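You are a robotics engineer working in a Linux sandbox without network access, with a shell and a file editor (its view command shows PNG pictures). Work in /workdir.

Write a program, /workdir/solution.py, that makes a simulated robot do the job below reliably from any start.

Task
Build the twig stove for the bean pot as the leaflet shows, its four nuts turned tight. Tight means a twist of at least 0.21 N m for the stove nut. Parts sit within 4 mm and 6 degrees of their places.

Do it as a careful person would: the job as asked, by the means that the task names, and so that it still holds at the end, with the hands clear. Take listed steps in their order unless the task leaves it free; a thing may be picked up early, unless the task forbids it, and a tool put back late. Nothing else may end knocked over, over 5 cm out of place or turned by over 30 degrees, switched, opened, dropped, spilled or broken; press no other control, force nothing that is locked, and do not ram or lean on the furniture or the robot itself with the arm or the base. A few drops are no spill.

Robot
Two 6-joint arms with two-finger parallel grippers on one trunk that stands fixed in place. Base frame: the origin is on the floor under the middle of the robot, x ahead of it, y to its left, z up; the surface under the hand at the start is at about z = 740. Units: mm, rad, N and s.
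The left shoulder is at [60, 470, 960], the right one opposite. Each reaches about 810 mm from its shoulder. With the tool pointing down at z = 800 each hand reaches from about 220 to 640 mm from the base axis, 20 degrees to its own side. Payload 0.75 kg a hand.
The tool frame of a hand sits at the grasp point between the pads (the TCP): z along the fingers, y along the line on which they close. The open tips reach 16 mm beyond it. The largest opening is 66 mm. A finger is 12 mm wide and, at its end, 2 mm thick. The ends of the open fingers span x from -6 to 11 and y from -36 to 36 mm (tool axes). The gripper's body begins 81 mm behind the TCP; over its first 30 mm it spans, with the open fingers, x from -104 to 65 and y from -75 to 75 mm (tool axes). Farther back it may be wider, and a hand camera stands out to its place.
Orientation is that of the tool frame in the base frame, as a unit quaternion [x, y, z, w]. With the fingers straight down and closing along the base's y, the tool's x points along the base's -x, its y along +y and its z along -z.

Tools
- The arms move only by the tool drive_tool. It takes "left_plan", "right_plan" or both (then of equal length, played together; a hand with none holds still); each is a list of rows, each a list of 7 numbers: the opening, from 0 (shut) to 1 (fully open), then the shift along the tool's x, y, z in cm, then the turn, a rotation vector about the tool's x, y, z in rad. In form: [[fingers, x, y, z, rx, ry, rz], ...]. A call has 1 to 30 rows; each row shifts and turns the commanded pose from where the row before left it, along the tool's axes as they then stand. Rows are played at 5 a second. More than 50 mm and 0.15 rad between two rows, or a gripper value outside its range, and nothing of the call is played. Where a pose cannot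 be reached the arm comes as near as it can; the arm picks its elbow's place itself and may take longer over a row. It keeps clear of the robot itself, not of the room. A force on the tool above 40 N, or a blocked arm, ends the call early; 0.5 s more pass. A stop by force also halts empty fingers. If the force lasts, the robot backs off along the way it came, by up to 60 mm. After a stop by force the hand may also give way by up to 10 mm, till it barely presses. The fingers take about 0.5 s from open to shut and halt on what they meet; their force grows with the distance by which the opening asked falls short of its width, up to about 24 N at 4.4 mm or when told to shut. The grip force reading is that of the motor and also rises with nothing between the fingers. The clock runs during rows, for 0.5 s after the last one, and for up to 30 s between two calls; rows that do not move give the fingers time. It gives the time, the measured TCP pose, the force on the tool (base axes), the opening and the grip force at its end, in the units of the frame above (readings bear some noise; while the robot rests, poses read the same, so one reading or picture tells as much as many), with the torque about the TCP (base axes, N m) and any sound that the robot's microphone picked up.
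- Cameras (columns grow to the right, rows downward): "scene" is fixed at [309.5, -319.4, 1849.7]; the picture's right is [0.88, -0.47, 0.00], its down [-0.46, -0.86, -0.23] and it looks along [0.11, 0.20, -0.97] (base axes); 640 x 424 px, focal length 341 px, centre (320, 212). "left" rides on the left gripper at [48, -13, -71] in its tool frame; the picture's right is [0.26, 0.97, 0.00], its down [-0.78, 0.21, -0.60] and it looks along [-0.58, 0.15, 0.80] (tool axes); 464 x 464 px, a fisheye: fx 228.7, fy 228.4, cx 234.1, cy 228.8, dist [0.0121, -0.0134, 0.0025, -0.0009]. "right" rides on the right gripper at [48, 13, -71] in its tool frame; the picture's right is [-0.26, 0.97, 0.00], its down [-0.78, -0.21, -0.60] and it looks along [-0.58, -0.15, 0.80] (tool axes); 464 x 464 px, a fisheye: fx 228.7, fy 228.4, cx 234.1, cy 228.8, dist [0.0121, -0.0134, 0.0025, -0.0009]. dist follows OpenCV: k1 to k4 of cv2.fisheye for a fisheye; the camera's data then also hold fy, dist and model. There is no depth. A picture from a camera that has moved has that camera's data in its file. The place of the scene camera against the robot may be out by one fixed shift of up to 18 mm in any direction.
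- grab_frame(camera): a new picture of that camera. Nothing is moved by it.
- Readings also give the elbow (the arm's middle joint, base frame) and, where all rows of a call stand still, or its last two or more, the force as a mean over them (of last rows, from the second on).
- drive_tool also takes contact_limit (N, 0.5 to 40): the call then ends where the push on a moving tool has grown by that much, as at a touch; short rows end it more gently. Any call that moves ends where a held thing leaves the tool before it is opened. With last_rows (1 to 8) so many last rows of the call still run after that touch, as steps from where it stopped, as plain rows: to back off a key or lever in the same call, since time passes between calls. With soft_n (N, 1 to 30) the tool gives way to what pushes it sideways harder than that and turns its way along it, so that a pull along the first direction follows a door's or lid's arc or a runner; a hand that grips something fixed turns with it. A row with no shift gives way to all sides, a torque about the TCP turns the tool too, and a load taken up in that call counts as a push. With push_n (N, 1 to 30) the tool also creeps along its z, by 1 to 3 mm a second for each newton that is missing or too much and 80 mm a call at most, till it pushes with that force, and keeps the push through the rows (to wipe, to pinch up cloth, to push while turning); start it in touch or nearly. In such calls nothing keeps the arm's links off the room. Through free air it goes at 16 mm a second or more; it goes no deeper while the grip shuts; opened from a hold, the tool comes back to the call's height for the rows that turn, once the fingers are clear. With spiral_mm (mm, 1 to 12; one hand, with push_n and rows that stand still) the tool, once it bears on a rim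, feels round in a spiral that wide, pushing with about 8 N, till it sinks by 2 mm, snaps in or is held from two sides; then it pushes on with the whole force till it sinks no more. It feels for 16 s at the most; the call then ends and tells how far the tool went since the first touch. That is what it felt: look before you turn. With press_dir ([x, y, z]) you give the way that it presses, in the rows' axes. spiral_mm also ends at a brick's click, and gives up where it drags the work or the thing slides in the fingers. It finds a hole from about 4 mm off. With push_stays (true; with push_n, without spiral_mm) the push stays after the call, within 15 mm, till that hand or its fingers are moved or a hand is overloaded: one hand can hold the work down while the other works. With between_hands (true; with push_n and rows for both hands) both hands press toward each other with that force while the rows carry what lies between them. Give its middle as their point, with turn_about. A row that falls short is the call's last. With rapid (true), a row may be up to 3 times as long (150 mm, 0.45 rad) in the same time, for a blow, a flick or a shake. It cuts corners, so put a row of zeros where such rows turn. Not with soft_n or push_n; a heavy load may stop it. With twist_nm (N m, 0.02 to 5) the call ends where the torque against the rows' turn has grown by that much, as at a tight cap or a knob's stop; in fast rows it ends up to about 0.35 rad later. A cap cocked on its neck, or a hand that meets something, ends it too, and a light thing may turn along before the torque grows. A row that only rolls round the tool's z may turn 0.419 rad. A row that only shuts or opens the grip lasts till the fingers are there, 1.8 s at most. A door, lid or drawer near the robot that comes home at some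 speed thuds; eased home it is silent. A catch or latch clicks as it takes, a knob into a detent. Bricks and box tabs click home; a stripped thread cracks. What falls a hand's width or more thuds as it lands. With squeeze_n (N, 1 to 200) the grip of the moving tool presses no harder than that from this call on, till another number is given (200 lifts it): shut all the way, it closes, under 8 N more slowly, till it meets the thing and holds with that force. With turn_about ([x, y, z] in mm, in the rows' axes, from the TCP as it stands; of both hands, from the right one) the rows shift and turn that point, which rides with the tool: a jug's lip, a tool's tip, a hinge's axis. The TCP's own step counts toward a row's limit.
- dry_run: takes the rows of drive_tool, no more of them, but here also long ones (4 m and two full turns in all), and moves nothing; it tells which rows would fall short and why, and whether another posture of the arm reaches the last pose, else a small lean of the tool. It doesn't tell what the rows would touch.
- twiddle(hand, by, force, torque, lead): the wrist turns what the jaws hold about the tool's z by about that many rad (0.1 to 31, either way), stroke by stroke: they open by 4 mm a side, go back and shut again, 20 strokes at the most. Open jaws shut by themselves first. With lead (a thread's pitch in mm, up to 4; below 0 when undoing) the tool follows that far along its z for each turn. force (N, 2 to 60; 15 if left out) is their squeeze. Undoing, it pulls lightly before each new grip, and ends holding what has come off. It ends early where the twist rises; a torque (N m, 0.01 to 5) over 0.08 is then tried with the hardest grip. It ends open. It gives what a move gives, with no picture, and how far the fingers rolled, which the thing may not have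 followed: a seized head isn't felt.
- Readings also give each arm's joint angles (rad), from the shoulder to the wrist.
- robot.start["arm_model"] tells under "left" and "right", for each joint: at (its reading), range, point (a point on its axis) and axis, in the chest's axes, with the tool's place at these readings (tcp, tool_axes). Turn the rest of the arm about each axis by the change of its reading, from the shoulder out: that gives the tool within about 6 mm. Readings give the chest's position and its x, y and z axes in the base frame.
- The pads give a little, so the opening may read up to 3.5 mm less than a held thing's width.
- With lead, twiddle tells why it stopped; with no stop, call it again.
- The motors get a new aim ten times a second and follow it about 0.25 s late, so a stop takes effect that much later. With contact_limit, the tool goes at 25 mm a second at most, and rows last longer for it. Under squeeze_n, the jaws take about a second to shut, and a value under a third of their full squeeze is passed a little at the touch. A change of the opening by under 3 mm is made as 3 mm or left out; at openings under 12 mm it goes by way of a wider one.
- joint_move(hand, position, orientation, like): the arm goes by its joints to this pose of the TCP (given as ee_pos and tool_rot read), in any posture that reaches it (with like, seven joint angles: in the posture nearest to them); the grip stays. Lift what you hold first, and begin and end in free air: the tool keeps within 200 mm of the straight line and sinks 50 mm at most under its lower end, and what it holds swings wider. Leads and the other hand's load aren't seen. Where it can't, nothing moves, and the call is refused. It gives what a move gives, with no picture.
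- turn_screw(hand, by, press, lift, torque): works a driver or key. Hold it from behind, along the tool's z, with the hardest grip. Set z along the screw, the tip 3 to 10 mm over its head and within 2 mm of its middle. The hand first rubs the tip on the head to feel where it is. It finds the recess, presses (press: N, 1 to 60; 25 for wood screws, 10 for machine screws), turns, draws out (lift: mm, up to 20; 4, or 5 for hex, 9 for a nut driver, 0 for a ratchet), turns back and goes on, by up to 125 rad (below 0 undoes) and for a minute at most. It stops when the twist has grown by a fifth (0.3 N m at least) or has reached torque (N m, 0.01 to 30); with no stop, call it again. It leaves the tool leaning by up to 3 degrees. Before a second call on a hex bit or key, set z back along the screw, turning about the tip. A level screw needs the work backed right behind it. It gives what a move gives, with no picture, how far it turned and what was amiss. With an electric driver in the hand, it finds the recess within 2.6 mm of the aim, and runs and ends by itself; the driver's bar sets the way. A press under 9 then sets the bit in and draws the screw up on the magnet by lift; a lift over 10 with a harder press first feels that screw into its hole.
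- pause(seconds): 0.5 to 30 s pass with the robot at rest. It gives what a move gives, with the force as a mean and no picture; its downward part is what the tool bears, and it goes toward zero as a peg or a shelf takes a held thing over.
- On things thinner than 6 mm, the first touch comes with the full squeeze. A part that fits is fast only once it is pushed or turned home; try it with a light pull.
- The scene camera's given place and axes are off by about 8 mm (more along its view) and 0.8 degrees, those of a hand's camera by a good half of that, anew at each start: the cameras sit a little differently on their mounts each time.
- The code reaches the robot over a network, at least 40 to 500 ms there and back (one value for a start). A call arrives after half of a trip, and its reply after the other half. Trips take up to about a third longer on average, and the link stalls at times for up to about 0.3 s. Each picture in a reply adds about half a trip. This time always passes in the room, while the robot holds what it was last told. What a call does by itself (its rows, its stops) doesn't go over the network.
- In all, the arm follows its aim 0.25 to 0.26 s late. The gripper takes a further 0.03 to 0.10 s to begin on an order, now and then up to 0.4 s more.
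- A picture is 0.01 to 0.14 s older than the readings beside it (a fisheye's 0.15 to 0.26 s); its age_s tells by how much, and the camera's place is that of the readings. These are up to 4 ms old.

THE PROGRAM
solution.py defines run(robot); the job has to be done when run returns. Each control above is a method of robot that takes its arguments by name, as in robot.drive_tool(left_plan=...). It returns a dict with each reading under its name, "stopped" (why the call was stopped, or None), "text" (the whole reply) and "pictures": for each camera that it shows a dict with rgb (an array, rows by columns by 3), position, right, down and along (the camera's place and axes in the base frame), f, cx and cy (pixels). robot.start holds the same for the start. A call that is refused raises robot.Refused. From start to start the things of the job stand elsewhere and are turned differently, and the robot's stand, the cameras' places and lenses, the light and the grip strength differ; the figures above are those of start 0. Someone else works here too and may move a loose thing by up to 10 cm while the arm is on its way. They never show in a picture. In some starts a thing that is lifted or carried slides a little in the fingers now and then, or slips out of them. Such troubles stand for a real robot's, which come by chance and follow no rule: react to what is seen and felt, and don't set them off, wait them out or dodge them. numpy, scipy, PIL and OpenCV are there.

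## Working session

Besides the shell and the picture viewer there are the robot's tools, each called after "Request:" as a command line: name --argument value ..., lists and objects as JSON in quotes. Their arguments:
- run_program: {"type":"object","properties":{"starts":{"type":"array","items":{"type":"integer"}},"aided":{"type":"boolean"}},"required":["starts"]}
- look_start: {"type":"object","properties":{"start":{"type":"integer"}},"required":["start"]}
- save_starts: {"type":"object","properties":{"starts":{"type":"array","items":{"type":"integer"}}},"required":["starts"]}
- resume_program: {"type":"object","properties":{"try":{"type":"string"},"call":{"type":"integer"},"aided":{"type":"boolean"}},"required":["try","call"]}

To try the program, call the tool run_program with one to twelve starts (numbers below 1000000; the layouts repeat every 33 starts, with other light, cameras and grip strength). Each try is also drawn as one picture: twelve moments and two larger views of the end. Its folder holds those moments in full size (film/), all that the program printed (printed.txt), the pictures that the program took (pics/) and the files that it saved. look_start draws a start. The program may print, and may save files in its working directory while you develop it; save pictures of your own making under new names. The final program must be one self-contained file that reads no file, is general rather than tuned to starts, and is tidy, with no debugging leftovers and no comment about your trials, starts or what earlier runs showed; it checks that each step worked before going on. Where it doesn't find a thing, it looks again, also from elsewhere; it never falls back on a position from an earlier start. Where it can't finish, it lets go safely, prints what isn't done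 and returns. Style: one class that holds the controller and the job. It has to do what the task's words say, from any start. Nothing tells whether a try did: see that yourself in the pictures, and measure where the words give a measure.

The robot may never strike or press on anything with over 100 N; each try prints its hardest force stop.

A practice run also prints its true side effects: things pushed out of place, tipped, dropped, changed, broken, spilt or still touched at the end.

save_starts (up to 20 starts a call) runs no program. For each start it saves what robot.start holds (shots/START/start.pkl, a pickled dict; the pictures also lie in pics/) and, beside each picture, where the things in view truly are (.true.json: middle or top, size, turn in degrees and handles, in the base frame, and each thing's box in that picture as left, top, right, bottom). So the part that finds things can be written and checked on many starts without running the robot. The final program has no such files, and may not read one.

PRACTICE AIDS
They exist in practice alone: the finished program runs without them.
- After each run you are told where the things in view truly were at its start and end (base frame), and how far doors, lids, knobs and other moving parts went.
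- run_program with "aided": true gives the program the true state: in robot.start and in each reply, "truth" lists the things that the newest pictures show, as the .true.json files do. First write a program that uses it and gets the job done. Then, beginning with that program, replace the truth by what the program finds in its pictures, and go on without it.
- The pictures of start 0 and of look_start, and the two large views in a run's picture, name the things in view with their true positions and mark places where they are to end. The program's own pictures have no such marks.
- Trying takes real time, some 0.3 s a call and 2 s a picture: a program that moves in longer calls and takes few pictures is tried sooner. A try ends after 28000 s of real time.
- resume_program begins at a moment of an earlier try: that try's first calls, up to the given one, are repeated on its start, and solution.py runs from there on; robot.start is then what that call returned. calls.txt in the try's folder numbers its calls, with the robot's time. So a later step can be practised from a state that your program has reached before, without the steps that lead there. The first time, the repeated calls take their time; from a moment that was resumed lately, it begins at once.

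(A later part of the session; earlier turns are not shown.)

```bash
cd /workdir/dev; wc -l src/*.py; cat src/a_head.py src/b_shape.py; nproc; free -g
```

```text
   115 src/a_head.py
   199 src/b_shape.py
   142 src/c_parts.py
   278 src/d_vision.py
   116 src/d_wsearch.py
   208 src/e_arm.py
    59 src/f_calib.py
   256 src/g_robot.py
    91 src/h_find.py
   115 src/h_plan.py
   219 src/i_handle.py
   140 src/j_job.py
  1938 total
"""Builds the twig stove with two arms, guided by the hand cameras.

Lengths are in mm and angles in rad. A pose is a 4 x 4 matrix that takes points of a frame into
its parent's; a small change of pose is six numbers, a shift and a rotation vector.
"""
import itertools
from functools import cached_property

import cv2
import numpy as np
from scipy.linalg import block_diag
from scipy.optimize import linear_sum_assignment
from scipy.spatial.transform import Rotation

cv2.setNumThreads(1)

DEG = np.pi / 180
X, Y, Z = np.eye(3)
DOWN = np.diag([-1.0, 1, -1])


# ------------------------------------------------------------------------------------- poses

def pose(place=(0, 0, 0), turn=None):
    result = np.eye(4)
    result[:3, 3] = place
    if turn is not None:
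        result[:3, :3] = turn
    return result


def poses(places, turns):
    result = np.tile(np.eye(4), (len(places), 1, 1))
    result[:, :3, 3], result[:, :3, :3] = places, turns
    return result


def rotation(vector):
    return cv2.Rodrigues(np.asarray(vector, float))[0]


def rotation_vector(matrix):
    return Rotation.from_matrix(matrix[:3, :3]).as_rotvec()


def turned(vector):
    return pose(turn=rotation(vector))


def inverse(frame):
    return pose(-frame[:3, :3].T @ frame[:3, 3], frame[:3, :3].T)


def carry(frame, points):
    return np.asarray(points) @ frame[:3, :3].T + frame[:3, 3]


def carry_all(frames, points):
    return points @ frames[:, :3, :3].transpose(0, 2, 1) + frames[:, None, :3, 3]


def from_change(change):
    return pose(change[:3], rotation(change[3:]))


def to_change(frame):
    return np.r_[frame[:3, 3], rotation_vector(frame)]


def raised(frame, height, up=Z):
    return pose(height * up) @ frame


def upright(frame, height):
    """The frame set level at this height."""
    return pose((*frame[:2, 3], height), rotation(Z * np.arctan2(frame[1, 0], frame[0, 0])))


def spins(count):
    """So many evenly spread turns about the z axis."""
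    return np.array([turned(Z * 2 * np.pi * index / count) for index in range(count)])


def grid(x0, x1, y0, y1, step):
    return np.array([(x, y, 0) for x in np.arange(x0, x1 + 1, step) for y in np.arange(y0, y1 + 1, step)], float)


def between(start, end, shares):
    """Poses on the straight way from one pose to another."""
    twist = rotation_vector(end @ inverse(start))
    return np.array([pose(start[:3, 3] + share * (end - start)[:3, 3], rotation(share * twist) @ start[:3, :3])
                     for share in shares])


def norm(vectors):
    return np.linalg.norm(vectors, axis=-1)


def unit(vectors):
    return vectors / (norm(vectors)[..., None] + 1e-12)


def adjoint(frame):
    """Takes a small change of pose from a frame into its parent."""
    result = np.kron(np.eye(2), frame[:3, :3])
    result[:3, 3:] = np.cross(frame[:3, 3], frame[:3, :3].T).T
    return result


def doubt(shift, turn, about=None):
    """Covariance of a pose; shift (mm) and turn (degrees) are deviations in the frame `about`."""
    spread = np.diag(np.r_[np.ones(3) * shift, np.ones(3) * turn * DEG] ** 2)
    return spread if about is None else adjoint(about) @ spread @ adjoint(about).T
def show(frame): return (to_change(frame) / [1, 1, 1, DEG, DEG, DEG]).round(1) #DEV

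# ------------------------------------------------------------------------------------ shapes

class Shape:
    """A solid of boxes (x0, x1, y0, y1, z0, z1) and rods (x, y, radius, z0, z1), less bores.

    Bores are given like rods. Rings (centre, axis, radius) are further outlines on its faces.
    Between the two heights `rounded` it shows no edges; if it is `chamfered`, only its silhouette counts.
    """

    def __init__(self, boxes=(), rods=(), bores=(), rings=(), rounded=(0, 0), chamfered=False, step=2.5):
        boxes = np.sort(np.array(boxes, float).reshape(-1, 3, 2))
        self.low, self.high = boxes[..., 0], boxes[..., 1]
        self.rods = np.array(rods, float).reshape(-1, 5)
        self.bores = np.array(bores, float).reshape(-1, 5)
        self.rings, self.rounded, self.chamfered, self.step = rings, rounded, chamfered, step
        corners = [self.low, self.high]
        for x, y, radius, z0, z1 in self.rods:
            corners.append([[x - radius, y - radius, z0], [x + radius, y + radius, z1]])
        corners = np.vstack(corners)
        self.bounds = np.array([corners.min(0), corners.max(0)])
        self.middle = self.bounds.mean(0)
        self.radius = norm(self.bounds[1] - self.middle)

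    @staticmethod
    def _rod_distance(points, rods):
        across = np.hypot(points[:, None, 0] - rods[:, 0], points[:, None, 1] - rods[:, 1]) - rods[:, 2]
        along = np.maximum(rods[:, 3] - points[:, None, 2], points[:, None, 2] - rods[:, 4])
        outside = np.hypot(np.maximum(across, 0), np.maximum(along, 0))
        return (outside + np.minimum(np.maximum(across, along), 0)).min(1, initial=1e6)

    def distance(self, points):
        """Distance of each point from the surface, below zero inside."""
        beyond = np.maximum(self.low - points[:, None], points[:, None] - self.high)
        boxes = norm(np.maximum(beyond, 0)) + np.minimum(beyond.max(2), 0)
        solid = np.minimum(boxes.min(1, initial=1e6), self._rod_distance(points, self.rods))
        return np.maximum(solid, -self._rod_distance(points, self.bores))

    def _line(self, start, end):
        count = max(1, round(norm(end - start) / self.step))
        share = (np.arange(count)[:, None] + 0.5) / count
        return start + share * (end - start), np.tile((end - start) / count, (count, 1))

    def _circle(self, centre, axis, radius):
        count = max(12, round(2 * np.pi * radius / self.step))
        angle = np.arange(count)[:, None] * 2 * np.pi / count
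        first = np.roll(axis, 1)
        outward = np.cos(angle) * first + np.sin(angle) * np.cross(axis, first)
        return centre + radius * outward, np.cross(axis, outward) * 2 * np.pi * radius / count, outward

    @cached_property
    def creases(self):
        """Points on the solid's edges, each with the short piece of edge that it stands for."""
        pieces = []
        for low, high in zip(self.low, self.high):
            for axis, first, second in itertools.product(range(3), (0, 1), (0, 1)):
                start = np.where(np.roll([0, first, second], axis), high, low)
                end = np.where(np.roll([1, first, second], axis), high, low)
                points, runs = self._line(start, end)
                pieces.append((points, runs, np.tile(np.roll(Y, axis), (len(points), 1))))
        for x, y, radius, *heights in np.vstack([self.rods, self.bores]):
            pieces += [self._circle(np.array([x, y, z]), Z, radius) for z in heights]
        points, runs, first = (np.vstack(column) for column in zip(*pieces))
        second = np.cross(unit(runs), first)
        filled = sum(self.distance(points + a * first + b * second) < 0
                     for a, b in itertools.product((-0.2, 0.2), repeat=2))
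        rings = [self._circle(np.array(centre, float), axis, radius) for centre, axis, radius in self.rings]
        return (np.vstack([points[filled % 2 == 1]] + [ring[0] for ring in rings]),
                np.vstack([runs[filled % 2 == 1]] + [ring[1] for ring in rings]))

    def outline(self, eye):
        """The edges, and the flanks of the rods as seen from this point."""
        pieces = [self.creases]
        for x, y, radius, z0, z1 in self.rods:
            away = np.hypot(eye[0] - x, eye[1] - y)
            if away > 1.2 * radius:
                for side in (-1, 1):
                    angle = np.arctan2(eye[1] - y, eye[0] - x) + side * np.arccos(radius / away)
                    foot = np.array([x + radius * np.cos(angle), y + radius * np.sin(angle), 0])
                    pieces.append(self._line(foot + z0 * Z, foot + z1 * Z))
        points, runs = (np.vstack(column) for column in zip(*pieces))
        sharp = (points[:, 2] <= self.rounded[0]) | (points[:, 2] >= self.rounded[1])
        if self.chamfered:
            sharp &= self.distance(points + unit(points - eye)) > -0.01
        return points[sharp], runs[sharp]

    @cached_property
    def balls(self):
        """Balls (x, y, z, radius) of no size along the edges, which stand for the solid on a move."""
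        points = self.creases[0]
        points = points[np.unique(np.round(points / 7), axis=0, return_index=True)[1]]
        return np.c_[points, np.zeros(len(points))]

    @staticmethod
    def _through_circles(points, ways, rods):
        dx, dy = points[:, :1] - rods[:, 0], points[:, 1:2] - rods[:, 1]
        square = ways[:, :1] ** 2 + ways[:, 1:2] ** 2
        nearest = -(dx * ways[:, :1] + dy * ways[:, 1:2]) / square
        half = np.sqrt(np.maximum(nearest ** 2 - (dx * dx + dy * dy - rods[:, 2] ** 2) / square, 0))
        return nearest - half, nearest + half

    @staticmethod
    def _through_slabs(points, ways, low, high):
        enter, leave = 0.0, np.inf
        for axis in range(points.shape[1]):
            first = (low[:, axis] - points[:, axis, None]) / ways[:, axis, None]
            second = (high[:, axis] - points[:, axis, None]) / ways[:, axis, None]
            enter = np.maximum(enter, np.minimum(first, second))
            leave = np.minimum(leave, np.maximum(first, second))
        return enter, leave

    def hides(self, points, eye, margin=-0.05):
        """Which points the solid, grown by the margin, hides from the eye."""
        ways = unit(eye - points) + 1e-9
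        enter, leave = self._through_slabs(points, ways, self.bounds[:1] - margin, self.bounds[1:] + margin)
        hidden = (enter < leave)[:, 0]
        if not hidden.any():
            return hidden
        points, ways = points[hidden], ways[hidden]
        rods = self.rods + margin * np.array([0, 0, 1, -1, 1])
        box_in, box_out = self._through_slabs(points, ways, self.low - margin, self.high + margin)
        end_in, end_out = self._through_slabs(points[:, 2:], ways[:, 2:], rods[:, 3:4], rods[:, 4:])
        rod_in, rod_out = self._through_circles(points, ways, rods)
        enter = np.hstack([box_in, np.maximum(end_in, rod_in)])
        leave = np.hstack([box_out, np.minimum(end_out, rod_out)])
        struck = (enter < leave) & (enter < norm(eye - points)[:, None])
        for bore in self.bores - margin * np.array([0, 0, 1, 0, 0]):
            bore_in, bore_out = self._through_circles(points, ways, bore[None])
            struck &= (enter < bore_in) | (leave > bore_out)
        hidden[hidden] = struck.any(1)
        return hidden


class Thing:
    """A shape at a pose. A part of the stove also has a kind."""

    def __init__(self, shape, frame, kind=None):
        self.shape, self.pose, self.kind, self.fitted = shape, frame, kind, False

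    @property
    def middle(self):
        return carry(self.pose, self.shape.middle)


class Place:
    """Where a part can be put: a pose on the base, the top or the board.

    entry: the height over it at which the part begins to be guided
    fall: the height over it at which the part is let go
    onward: the effort of getting the part from here to its seat
    """

    def __init__(self, host, frame, entry=0.0, fall=0.0, onward=np.inf):
        self.host, self.frame, self.entry, self.fall, self.onward = host, frame, entry, fall, onward

    @property
    def pose(self):
        return self.host.pose @ self.frame

    @property
    def up(self):
        return self.host.pose[:3, 2]

    def over(self, frames, height):
        return raised(frames, height, self.up)

    def has(self, part):
        """Whether the part sits here; a nut may still be up on its stud."""
        seen = inverse(self.pose) @ part.pose
        askew = min(norm(rotation_vector(seen @ fold)) for fold in part.kind.folds)
        return (norm(seen[:2, 3]) < 3.5 and -3.5 < seen[2, 3] < max(3.5, 1.2 * self.fall)
                and askew < (12 if part.kind.round else 4) * DEG)


def screened(points, eye, things):
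    """Which of the points the things hide from the eye."""
    hidden = np.zeros(len(points), bool)
    for thing in things:
        back = inverse(thing.pose)
        hidden |= thing.shape.hides(carry(back, points), carry(back, eye), 0.7)
    return hidden


def clearance(frames, balls, things, most=30.0):
    """For each frame, the least gap between the things and the balls that ride in that frame."""
    centres = carry_all(frames, balls[:, :3])
    radii = np.broadcast_to(balls[:, 3], centres.shape[:2])
    gaps = np.full(radii.shape, most)
    for thing in things:
        near = norm(centres - thing.middle) < thing.shape.radius + radii + gaps
        local = carry(inverse(thing.pose), centres[near])
        close = norm(local - np.clip(local, *thing.shape.bounds)) <= np.maximum(radii[near] + gaps[near], 0)
        near[near] = close
        gaps[near] = np.minimum(gaps[near], thing.shape.distance(local[close]) - radii[near])
    return gaps.min(1)


def gap_at(point, things):
    return min(thing.shape.distance(carry(inverse(thing.pose), [point]))[0] for thing in things)

2
               total        used        free      shared  buff/cache   available
Mem:               3           0           3           0           0           3
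Swap:              0           0           0
```

```bash
cd /workdir/dev; cat src/c_parts.py
```

```text
# ------------------------------------------------------------------------------------- parts

def mirrored(boxes):
    """The boxes and their mirror images to the left and right."""
    return [(x0, x1, side * y0, side * y1, z0, z1) for x0, x1, y0, y1, z0, z1 in boxes for side in SIDES]


def all_round(boxes):
    """The boxes and their copies on the other three sides of a square."""
    result = list(boxes)
    for _ in range(3):
        boxes = [(-y0, -y1, x0, x1, z0, z1) for x0, x1, y0, y1, z0, z1 in boxes]
        result += boxes
    return result


SIDES = (-1, 1)
TABLE, BOARD_TOP = 740.0, 752.0
STUDS = [(75 * x, 75 * y) for x in SIDES for y in SIDES]
REST_HOLES = [(61, 0), (0, 61), (-61, 0), (0, -61)]
VENTS = [((14.5 * index, 1.5 * side, 89), Y, 2.7) for index in range(-3, 4) for side in SIDES]

BRICK_RACKS, WALL_RACKS = (-130, -178, -226), (-273, -313, -353, -393)
STRIP_HOLES = (-135, -185, -235, -285, -339, -381)

SLAB_AND_STRIP = [(-160, 160, -425, 425, -12, 0), (-100, -70, -401, -115, 0, 16)]
BOARD = Shape(
    SLAB_AND_STRIP
    + [(30, 120, y + 2 * side, y + 6.5 * side, 0, 20) for y in WALL_RACKS for side in SIDES]
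    + [(50, 110, y + 11 * side, y + 16 * side, 0, 18) for y in BRICK_RACKS for side in SIDES],
    bores=[(-85, y, 4.5, 0.3, 16) for y in STRIP_HOLES])
BASE = Shape(
    [(-134.3, 87, -87.2, 87.2, 10.5, 20.1), (69.5, 72, -47, 47, 20, 30.2)]
    + mirrored([(-47, 47, 69.5, 72, 20, 30.2), (46, 72, 44.4, 47, 20, 30.2),
                (44.4, 47, 46, 72, 20, 30.2), (-47, -44.4, 46, 72, 20, 30.2)])
    + all_round([(46, 48.5, -48.5, 48.5, 20, 30.2), (68.2, 82, 68.2, 82, 20, 120)]
                + mirrored([(60.5, 75, 69.5, 72.6, 20, 119), (60.5, 75, 77.5, 80.5, 20, 119)])),
    [(x, y, 3, 120, 139) for x, y in STUDS] + [(-113.2, 21 * side, 9, 20, 33.8) for side in SIDES],
    [(-113.2, 21 * side, 4.5, 20.1, 33.8) for side in SIDES])
PAN = Shape([(-44, 44, -44, 44, 0, 2)] + all_round([(42, 44, -44, 44, 0, 22)]))
GRATE = Shape([(-44, 44, 13.33 * index - 4, 13.33 * index + 4, 8, 13.2) for index in range(-3, 4)]
              + [(33 * side, 44 * side, -44, 44, 8, 13.2) for side in SIDES] + [(-17.7, 17.7, -3.6, 3.6, 13, 29)]
              + all_round([(33, 40, 33, 40, 0, 8)]))
BRICK = Shape([(-43, 43, -9, 9, 0, 86)])
WALL = Shape([(-67, 67, -1.5, 1.5, 0, 99)], rings=VENTS)
FRONT = Shape([(-67, 67, -1.5, 1.5, 0, 31), (-67, 67, -1.5, 1.5, 79.3, 99)]
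              + [(34 * side, 67 * side, -1.5, 1.5, 0, 99) for side in SIDES], rings=VENTS)
TOP = Shape([(-87, 87, -87, 87, 0, 3)], [(0, 0, 42.1, 3, 19)],
            [(0, 0, 39, 0, 19)] + [(x, y, 4.5, 0, 3) for x, y in STUDS] + [(x, y, 4.8, 0, 3) for x, y in REST_HOLES])
NUT = Shape(rods=[(0, 0, 8, 0, 3.8), (0, 0, 13.8, 3.8, 15)], bores=[(0, 0, 3.7, 0, 15)], step=0.8)
REST = Shape(rods=[(0, 0, 3.6, 0, 13), (0, 0, 9.5, 13, 41), (0, 0, 7.2, 41, 45)], rounded=(40.9, 44.9), step=0.8)
BAR = Shape([(-28.7, 28.7, -5.9, 5.9, 23.8, 36)], [(21 * side, 0, 3.5, 0, 23.8) for side in SIDES],
            chamfered=True, step=1)
STOVE = Shape([(-135, 87, -87, 87, 0, 20), (-122, -104, -30, 30, 0, 34), (-89, 89, -89, 89, 0, 155)])
RACKED_BOXES = ([(37, 123, y - 9, y + 9, 0, 86) for y in BRICK_RACKS]
                + [(8, 142, y - 1.5, y + 1.5, 0, 99) for y in WALL_RACKS])
RACKED = Shape(RACKED_BOXES)
LAID_BOARD = Shape(SLAB_AND_STRIP + RACKED_BOXES + [(-27, 147, 241, 415, 10, 13)])
LEAFLET = Shape([(180 + 45 * step, 650, -40, 540, -12, 35 + 42 * step) for step in range(5)])
WALL_AND_SILL = Shape([(-300, 1000, -700, -615, 0, 1800), (-300, 1000, -700, -545, 1140, 1240)])
TABLE_TOP = Shape([(180, 1000, -900, 900, TABLE - 40, TABLE)])
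STAND = Shape([(-200, 183, -650, 650, 700, 836)], [(60, 470 * side, 70, 836, 1000) for side in SIDES])
GRIPPER = Shape([(-25, 25, -78, 78, -100, -72), (25, 68, -30, 30, -95, -64), (-112, 0, -27, 27, -135, -94),
                 (-30, 30, -30, 30, -235, -100)])
PINCH = np.array([4.0, 0, 11])


def at(x, y, z, heading=0):
    return pose((x, y, z), rotation(Z * heading * DEG))


class Kind:
    """What all parts of one sort have in common.

    folds: in how many turns about its z axis the part is the same; None if it is round
    seats: its places on the base; those of the nuts and the rests are on the top
    racks: the places on the board that are made for it
    leans: the turns (degrees) by which it may be tipped when it lies about
    poises: the leans (degrees) in which it may be laid down on the way
    pinches: where to take it, the best first: frames along whose y axis the fingers close, each with the width there
    tilts: by how many degrees the hand may lean, about the line on which the fingers close
    gape: the room to leave at each finger
    entry, fall: those of its seats
    weight: in N, where it is enough to make the arm sag
    """

    def __init__(self, name, shape, folds, seats, racks, leans, poises, pinches, tilts, gape, entry, fall=0, weight=0):
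        self.name, self.shape, self.seats, self.racks = name, shape, seats, racks
        self.gape, self.entry, self.fall, self.weight = gape, entry, fall, weight
        self.round, self.small = folds is None, shape.radius < 50
        self.folds = spins(folds or 20)
        self.stances = [stance for lean in [0 * X, *leans] for stance in self._stances(lean, 24 if self.small else 48)]
        self.poises = [stance for lean in poises for stance in self._stances(lean * X, 8 if self.small else 12)]
        self.grips, self.widths, self.strains = map(np.array, zip(*[
            (pinch @ pose(turn=rotation(Y * tilt * DEG) @ DOWN) @ pose(-PINCH), width, 0.2 * rank)
            for rank, group in enumerate(pinches) for pinch, width in group
            for tilt in sorted({side * tilt for tilt in tilts for side in SIDES})]))

    def squared(self, frame):
        """The same pose; a round part's is turned about its axis so that its y axis is level."""
        return frame @ turned(Z * np.arctan2(frame[2, 1], frame[2, 0])) if self.round else frame

    def _stances(self, lean, headings):
        """The part, tipped like this, with its middle over the origin and its foot on the ground, in all headings."""
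        frame = turned(lean * DEG) @ pose(-self.shape.middle)
        frames = spins(headings) @ raised(frame, -carry(frame, self.shape.creases[0])[:, 2].min())
        return frames if norm(lean) % 180 else frames[:len(frames) // len(self.folds)]


ALL_TILTS = range(0, 151, 10)
PANS = Kind("ash pan", PAN, 4, [at(0, 0, 20)], [at(95, 165, 0)], [], [0],
            [[(at(x, 43, 17, heading), 2) for x in {off, -off} for heading in (0, 180)] for off in (0, 12, 24)],
            range(0, 49, 6), gape=10, entry=10.2, fall=1)
GRATES = Kind("fire grate", GRATE, 2, [at(0, 0, 34)], [at(-30, 165, 0)], [12 * X, 12 * Y], [0],
              [[(at(0, 0, 22.5), 7.2)], [(at(9 * side, 0, 22.5), 7.2) for side in SIDES], [(at(0, 0, 22.5, 90), 35.4)]],
              range(0, 49, 4), gape=11, entry=8)
BRICKS = Kind("fire brick", BRICK, 2, [at(59, 0, 20, 90), at(0, 59, 20), at(0, -59, 20)],
              [at(80, y, 0) for y in BRICK_RACKS], [90 * X], [0],
              [[(at(0, 0, 74), 18)], [(at(14 * side, 0, 74), 18) for side in SIDES]], range(0, 55, 6),
              gape=7, entry=10.2)
EDGE_PINCHES = [[(at(x, 0, 89), 3) for x in {off, -off}] for off in (0, 15, 30)]
WALLS = Kind("stove wall", WALL, 2, [at(75, 0, 20, 90), at(0, 75, 20), at(0, -75, 20)],
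             [at(75, y, 0) for y in WALL_RACKS[1:]], [90 * X], [], EDGE_PINCHES, range(0, 55, 6),
             gape=8, entry=99, fall=3)
FRONTS = Kind("stove front", FRONT, 2, [at(-75, 0, 20, 90)], [at(75, WALL_RACKS[0], 0)], [90 * X], [],
              EDGE_PINCHES, range(0, 55, 6), gape=8, entry=99, fall=3)
TOPS = Kind("stove top", TOP, 4, [at(0, 0, 120)], [at(60, 328, 10)], [], [0],
            [[(at(0, 0, 0, around) @ at(0, 40.5, 11.5, heading), 3.3)
              for around in (0, 30, 60) for heading in (0, 180)]], range(0, 41, 8), gape=9, entry=19, weight=7)
NUTS = Kind("stove nut", NUT, None, [at(x, y, 3) for x, y in STUDS], [], [22 * X, 45 * X, 68 * X, 90 * X, 180 * X],
            [0, 90], [[(at(0, 0, 11), 27)]], ALL_TILTS, gape=9, entry=16, fall=8)
RESTS = Kind("pot rest", REST, None, [at(x, y, -10) for x, y in REST_HOLES],
             [at(-85, y, 3) for y in STRIP_HOLES[:4]], [70 * X, 90 * X, 180 * X], [90],
             [[(at(0, 0, 33), 19)]], ALL_TILTS, gape=10, entry=13, fall=1)
BARS = Kind("twig bar", BAR, 2, [at(-113.2, 0, 20, 90)], [at(-85, np.mean(STRIP_HOLES[4:]), 0, 90)],
            [17 * Y, 65 * X, 90 * X, 115 * X, 180 * X], [90],
            [[(at(0, 0, 31), 11.8)] + [(at(0, 0, 30) @ turned(90 * side * DEG * X), 12.2) for side in SIDES],
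             [(at(0, 0, 31, 90), 57.4)]], ALL_TILTS, gape=10, entry=13.8, fall=1)
SOCKET_GRIPS = np.array([at(-113.2, 21 * side, 28, heading) @ pose(turn=rotation(Y * tilt * DEG) @ DOWN) @ pose(-PINCH)
                         for side in SIDES for heading in (90, -90) for tilt in range(-30, 31, 10)])
STEPS = [PANS, GRATES, BRICKS, WALLS, FRONTS, TOPS, NUTS, RESTS, BARS]
```

```bash
cd /workdir/dev; cat src/g_robot.py src/h_find.py
```

```text
# --------------------------------------------------------------------------------- the robot

VIEW_TURNS = np.array([rotation(lean * DEG * spin[:3, 0]) @ roll[:3, :3] @ DOWN
                       for lean, count in ((0, 1), (15, 8), (30, 8)) for spin in spins(count) for roll in spins(18)])
SURVEY = {"left": [(20, 30), (-60, 0), (80, 150), (60, 380), (-100, 420), (-140, 260), (-140, 90)],
          "right": [(20, -30), (-70, 0), (150, -130), (165, -290), (110, -430), (-80, -440), (-20, -260),
                    (-150, -300), (-150, -100)]}
RELAY_EFFORT = 3.0
TIGHT = 0.3


class Setback(Exception):
    """A step did not work out and has to be tried afresh."""


class StoveBuilder:
    """The robot's controller and the job."""

    def __init__(self, robot):
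        self.robot = robot
        self.left, self.right = self.arms = Arm("left"), Arm("right")
        self.fixtures = [Thing(TABLE_TOP, pose()), Thing(STAND, pose())]
        self.board = self.base = None
        self.parts = []
        self.step = self.in_work = None
        self.setbacks = 0
        self.random = np.random.default_rng(0)
        self.read(robot.start)
        for arm in self.arms:
            if "pictures" not in robot.start or arm.side not in robot.start["pictures"]: break #DEV
            self.find_mount(arm)

    def things(self, *but):
        """All that is known to stand about, but for these things and for what the hands hold."""
        left_out = [*but, self.left.load, self.right.load]
        return [thing for thing in self.fixtures + self.parts if thing not in left_out]

    def other(self, arm):
        return self.left if arm is self.right else self.right

    # ---- moving

    def read(self, reply):
        for arm in self.arms:
            arm.read(reply)
        return reply

    def swing(self, arm, joints):
        """Moves by the joints, after which the arm's command is known exactly."""
        arm.command, = arm.commands([joints])
        tool = arm.links(arm.command)[-1]
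        self.read(self.robot.joint_move(
            hand=arm.side, position=tool[:3, 3].tolist(), orientation=Rotation.from_matrix(tool[:3, :3]).as_quat().tolist(),
            like=np.insert(arm.command * arm.signs, 2, 0).tolist()))

    def play(self, arm, path, rest=0, **options):
        """Takes the joints along a path, one point of it a row, and adds `rest` rows that stand still.

        Tells whether the move was ended by a twist that the options set as its limit.
        """
        path = list(path) + [path[-1]] * rest
        for first in range(0, len(path), 30):
            commands = [arm.command] + arm.commands(path[first:first + 30])
            tools = [arm.links(command)[-1] for command in commands]
            rows = [[float(arm.opening / 66), *(to_change(inverse(before) @ after) / [10, 10, 10, 1, 1, 1]).tolist()]
                    for before, after in zip(tools, tools[1:])]
            reply = self.robot.drive_tool(**{f"{arm.side}_plan": rows}, **options)
            arm.command = commands[-1]
            self.read(reply)
            if reply["stopped"] or "out of reach" in reply["text"]:
                arm.target, arm.command = arm.joints, arm.joints + arm.sag(arm.joints) + arm.lead
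                if "torque grew" in reply["text"]:
                    return True
                raise Setback(reply["stopped"] or "a pose was out of reach")
        return False

    @staticmethod
    def pace(arm, corners, stride):
        """Joint readings along a path with these corners, up to `stride` mm apart, with gentle ends."""
        fine = np.vstack([np.linspace(a, b, 8, endpoint=False) for a, b in zip(corners, corners[1:])] + [corners[-1]])
        tools = np.array([arm.links(joints)[-1] for joints in fine])
        shifts = norm(np.diff(tools[:, :3, 3], axis=0))
        turns = norm(np.diff(tools[:, :3, :3], axis=0).reshape(-1, 9)) / 2 ** 0.5
        lengths = np.r_[0, np.cumsum(np.max([shifts, 350 * turns, 200 * np.abs(np.diff(fine, axis=0)).max(1)], 0) + 1e-9)]
        count = int(np.ceil(lengths[-1] / stride))
        steps = np.r_[0.3, 0.7, np.ones(count - 1), 0.7, 0.3] if count > 1 else np.ones(1)
        marks = np.cumsum(steps) / steps.sum() * lengths[-1]
        return np.array([np.interp(marks, lengths, column) for column in fine.T]).T

    def slide(self, arm, goal, stride=12, rest=0, **options):
        """Moves the tool along a straight line."""
        corners = arm.solve(between(arm.tool_at(arm.target), pose(arm.trim) @ goal, np.linspace(0, 1, 6)))
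        if (arm.leeway(corners[1:]) < -0.08).any():
            raise Setback("a straight move would leave the arm's reach")
        self.play(arm, self.pace(arm, corners, stride), rest, **options)

    def settle(self, arm, goal, point, within, stride=6, tries=4):
        """Slides to the goal, and trims the way till the given point of the tool is within so much of its place."""
        for count in range(tries):
            self.slide(arm, goal, stride)
            miss = carry(goal, point) - carry(arm.tool, point)
            self.note('settle', miss) #DEV
            if norm(miss / within) < 1:
                break
            arm.trim = np.clip(arm.trim + 0.6 * miss, -9, 9)

    def set_fingers(self, arm, opening, **options):
        arm.opening = opening
        self.play(arm, [arm.target], **options)

    def route(self, arm, goal, things):
        """The legs up, across and down of the lowest clear way to these joint readings; it may bend toward the robot."""
        balls = arm.balls()
        lowest = min(arm.tool[2, 3], arm.tool_at(goal)[2, 3])
        ways = itertools.product(np.arange(lowest, max(lowest + 1, 1100), 20), (0, 60, 130))
        ends = arm.tools_at([arm.rise(joints, 1000)[-1] for joints in (arm.target, goal)])
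        room = min(14, clearance(ends, balls, things).min() - 2)
        for height, detour in sorted(ways, key=sum):
            up, down = arm.rise(arm.target, height), arm.rise(goal, height)[::-1]
            midway = (up[-1] + down[0]) / 2
            if detour:
                midway = np.clip(arm.solve(pose(-detour * X) @ arm.tool_at(midway)), arm.LOW + 0.04, arm.HIGH - 0.04)
            across = [up[-1], midway, down[0]]
            if clearance(arm.tools_at(self.pace(arm, across, 15)), balls, things).min() > room:
                return up, across, down
        raise Setback("there is no clear way for the hand")

    def travel(self, arm, tool, opening=None, rest=1):
        """Takes the tool to a pose over the top of everything; the other arm makes way."""
        if tool is not arm.home:
            self.park(self.other(arm))
        arm.opening = arm.opening if opening is None else opening
        legs = self.route(arm, arm.solve(tool), self.things())
        path = np.vstack([self.pace(arm, leg, stride) for leg, stride in zip(legs, (30, 42, 25)) if len(leg) > 1])
        arm.parked, arm.trim = False, np.zeros(3)
        self.play(arm, path, rest)

    def park(self, arm):
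        if not arm.parked:
            self.travel(arm, arm.home, rest=0)
            arm.parked = True

    # ---- seeing

    def grab(self, camera):
        return Picture(self.robot.grab_frame(camera=camera)["pictures"][camera])

    def look(self, arm):
        """A new picture from the arm's camera, with its fingers masked."""
        picture = self.grab(arm.side)
        picture.arm, picture.joints, picture.frame = arm, arm.joints, arm.tool @ arm.mount
        for piece in Hand(arm.width).pieces():
            picture.cover(carry(inverse(arm.mount), piece))
        self.keep(picture) #DEV
        return picture

    def viewpoint(self, arm, target, distance, slant, screens, obstacles, shunned=(), floor=0):
        """The cost and the tool's pose of the best view of the target, at about this distance and slant.

        The view is to be from another side than the shunned points.
        """
        turns = np.tile(VIEW_TURNS, (4, 1, 1))
        stretch = np.repeat([1, 1.25, 1.6, 2.2], len(VIEW_TURNS))
        sights = turns @ arm.mount[:3, :3] @ unit(Z - 0.38 * Y)
        eyes = target - distance * stretch[:, None] * sights
        tools = poses(eyes - turns @ arm.mount[:3, 3], turns)
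        joints = arm.solve(tools)
        costs = (4 * stretch + 4 * np.abs(np.arccos(-sights[:, 2]) - slant) + 0.4 * norm(joints - arm.joints)
                 + 10 * screened(eyes, target, screens) + self.random.random(len(eyes)))
        for point in shunned:
            costs += 4 * np.exp(-(norm(sights - unit(target - point)) / 0.5) ** 2)
        order = np.argsort(costs)
        order = order[(arm.leeway(joints[order]) > 0.1) & (tools[order, 2, 3] > floor)]
        for some in np.array_split(order, len(order) // 40 + 1):
            free = some[clearance(tools[some], arm.balls(), obstacles) > 24]
            if len(free):
                return costs[free[0]], tools[free[0]]
        return np.inf, None

    def find_mount(self, arm):
        """Learns where the camera sits from how it shows the open fingers."""
        picture = Picture(self.robot.start["pictures"][arm.side])
        picture.frame = pose()
        match = Fit([picture], Hand(arm.width), inverse(arm.mount), doubt(4.5, 0.3, arm.mount)).best(8)
        arm.mount = inverse(match.pose)

    def overview(self):
        """Finds the board and the base roughly with the scene camera; the arms move if they hide them."""
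        for waist in (0.0, 0.5, 0.9, 0.25):
            for arm in self.arms[::-1]:
                self.swing(arm, arm.solve(arm.home) + waist * arm.sign * np.eye(6)[0])
            scene, robot = self.grab("scene"), self.fixtures + self.left.bulk() + self.right.bulk()
            stances = [pose(Z * BOARD_TOP, rotation(Z * angle * DEG)) for angle in range(-10, 11, 2)]
            guesses = scan([scene], LAID_BOARD, stances, grid(280, 620, -300, 200, 6), most=300)[:3]
            board = max((Fit([scene], LAID_BOARD, guess, doubt(5, (0.3, 0.3, 1.5)), robot[1:]).best()
                         for _, guess in guesses), key=merit)
            guesses = scan([scene], BASE, spins(72), carry(board.pose, grid(-130, 200, -200, 200, 6)), most=200)[:6]
            base = max((Fit([scene], BASE, guess, doubt(4, (1, 1, 3)), robot[1:]).best(2)
                        for _, guess in guesses), key=merit)
            in_view = base.length * norm(scene.eye - base.pose[:3, 3]) / scene.focal[0]
            self.note('overview', board.share, base.share, in_view) #DEV
            if min(board.share, base.share) > 0.5 and in_view > 1500:
                level = upright(board.pose, BOARD_TOP)
                self.board = Thing(BOARD, level)
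                self.base = Thing(BASE, upright(level @ inverse(board.pose) @ base.pose, BOARD_TOP))
                return
        raise Setback("the board and the base were not found")

    def survey(self):
        """Pictures of all of the board and of the table around it."""
        pictures = []
        for arm in self.arms:
            taken = []
            for x, y in SURVEY[arm.side]:
                target = carry(self.board.pose, (x, y, 15))
                _, tool = self.viewpoint(arm, target, 255, 15 * DEG, [], self.things(), [each.eye for each in taken], 940)
                if tool is not None:
                    self.travel(arm, tool, 66)
                    taken.append(self.look(arm))
            self.park(arm)
            pictures += taken
        return pictures

    def calibrate(self, pictures):
        """Learns the arms' errors, and the poses of the base and the board."""
        marks = [self.base, self.board, Thing(TOP, self.board.pose @ pose((60, 328, 10)))]
        spreads = [doubt(4, (1.5, 2, 1)), doubt(0.4, 0.1), doubt((3, 3, 0.4), (0.1, 0.1, 1))]
        calibration = Calibration(self.arms, marks, spreads, doubt((15, 15, 0), (0, 0, 1), self.board.pose))

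        def seek(picture, mark):
            return picture, mark, calibration.seek(picture, mark, marks + [Thing(RACKED, self.board.pose)])

        for arm in self.arms:
            own = [picture for picture in pictures if picture.arm is arm]
            first = max((seek(picture, self.base) for picture in own[:3]), key=lambda sighting: sighting[2].merit)
            calibration.learn(*first)
            for picture, mark in itertools.product(own, marks):
                if (picture, mark) != first[:2]:
                    calibration.learn(*seek(picture, mark))
        for picture in pictures:
            picture.frame = picture.arm.tool_at(picture.joints) @ picture.arm.mount
        self.say('calibrated', len(calibration.misses), np.sort(calibration.misses)[-3:].astype(int)) #DEV

    def get_bearings(self):
        """Learns where the cameras, the arms and all things of the job are."""
        self.fixtures, self.parts = self.fixtures[:2], []
        self.overview()
        leaflet = Thing(LEAFLET, self.board.pose @ pose((-15, -15, 0)))
        aside = min(self.board.pose[1, 3], -18)
        self.right.elbow_room = 20 - aside
        self.fixtures += [self.board, self.base, leaflet, Thing(WALL_AND_SILL, pose(Y * aside))]
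        pictures = self.survey()
        self.checkpoint('surveyed') #DEV
        self.calibrate(pictures)
        leaflet.pose = self.board.pose
        self.search([kind for kind in STEPS for _ in kind.seats], pictures, 2)

    def screens(self, picture, thing):
        """What may hide the thing in a hand camera's picture."""
        loads = [arm.load for arm in self.arms if arm.load and arm.load is not thing]
        things = [other for other in self.things(thing) if other.shape is not TABLE_TOP]
        return things + loads + self.other(picture.arm).bulk()

    def locate(self, picture, thing, guess, spread, *others):
        """Matches a thing near a guess of its pose; or farther off, or near other guesses, if it fits clearly better."""
        screens = self.screens(picture, thing)
        match = Fit([picture], thing.shape, guess, spread, screens).best()
        if match.share < 0.6 + 0.2 * self.setbacks and match.length:
            wide = [Fit([picture], thing.shape, each, 8 * spread, screens).best(6) for each in (guess, *others)]
            self.note('    wide', match.share, max(wide, key=merit).share, show(inverse(guess) @ max(wide, key=merit).pose)) #DEV
            match = max((each for each in wide if each.share > match.share + 0.1 and each.length > 0.6 * match.length),
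                        key=merit, default=match)
        self.mark(picture, thing.shape, match) #DEV
        return match

    def drift(self, picture, mark):
        """The match of a large thing, which shows how far the camera is from where the arm has it."""
        match = self.locate(picture, mark, mark.pose, doubt(2.5, 0.6, inverse(mark.pose) @ picture.frame))
        self.note('drift', match.share, match.length, match.surprise, show(inverse(mark.pose) @ match.pose)) #DEV
        return match

    def view(self, target, distance, shunned=()):
        """A list with one picture of the target, by the free hand that sees it best; empty if neither does."""
        views = [(*self.viewpoint(arm, target, distance, 20 * DEG, self.things(), self.things(), shunned, 830), arm)
                 for arm in self.arms if not arm.load]
        _, tool, arm = min(views, key=lambda each: each[0])
        if tool is None:
            return []
        self.travel(arm, tool, 66)
        picture = self.look(arm)
        match = self.drift(picture, self.board)
        if match.length > 500 and match.share > 0.45:
            picture.frame = self.board.pose @ inverse(match.pose) @ picture.frame
        return [picture]

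    def two_views(self, target, distance):
        pictures = self.view(target, distance)
        return pictures + self.view(target, distance, [picture.eye for picture in pictures])

    def search(self, kinds, pictures, rounds):
        """Finds such parts in the pictures, and goes on looking where they may be till none is lacking."""
        for count in range(rounds + 1):
            search = Search(pictures, self.board, self.things())
            self.parts += search.find(kinds, max(0.54 - 0.03 * count, 0.45))
            kinds = search.wanted
            self.say('search', count, [kind.name for kind in kinds], np.round(search.leads[:2]).tolist()) #DEV
            if not kinds or count == rounds:
                break
            for target in search.leads[:2] + search.blind_spots(50 + 25 * count, 2 + count):
                near = [picture.eye for picture in pictures if norm(picture.eye - target) < 280]
                pictures = pictures + self.view(target, 200, near)

    def find_stove(self):
        """Measures the pose of the base and what is fitted to it anew; by the top, once that hides the base."""
        fitted = [part for part in self.parts if part.fitted] + [self.base]
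        mark = next(thing for thing in fitted if thing.shape in (TOP, BASE))
        pictures, before = self.two_views(mark.middle, 260), mark.pose

        def fit(guess):
            screens = [Thing(thing.shape, guess @ inverse(before) @ thing.pose) for thing in fitted if thing is not mark]
            return Fit(pictures, mark.shape, guess, doubt((4, 4, 1.5), (0.6, 0.6, 2.5)), screens).best()

        stances = [turned(Z * angle * DEG) @ pose(turn=before[:3, :3]) for angle in range(-40, 41, 2)]
        places = before[:3, 3] + grid(-112, 112, -112, 112, 4)
        guesses = scan(pictures, mark.shape, stances, places, most=150)[:3] if pictures else []
        match = max(map(fit, [before] + [guess for _, guess in guesses]), key=merit)
        self.say('base', match.share, match.length, show(inverse(before) @ match.pose)) #DEV
        if match.share < 0.35:
            raise Setback("the stove was not found again")
        for thing in fitted:
            thing.pose = match.pose @ inverse(before) @ thing.pose

    def find_part(self, part):
        """Finds a part that may have slipped or been moved: where it was, else near there, else anywhere."""
        self.parts.remove(part)
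        ground = Search([], self.board, self.things()).ground(part.middle[None])[0]
        self.parts.append(part)
        pictures = self.two_views(np.r_[part.middle[:2], ground + part.shape.middle[2]], 130 + 1.5 * part.shape.radius)
        spread = doubt(5, 10 if part.kind.small else 4, pose(part.shape.middle))
        match = Fit(pictures, part.shape, part.pose, spread, self.things(part)).best(8)
        self.say('found', part.kind.name, match.share, match.length, show(inverse(part.pose) @ match.pose)) #DEV
        if match.share > 0.48 and match.length > 150:
            part.pose = match.pose
        else:
            self.parts.remove(part)
            self.search([part.kind], pictures, 5)
```

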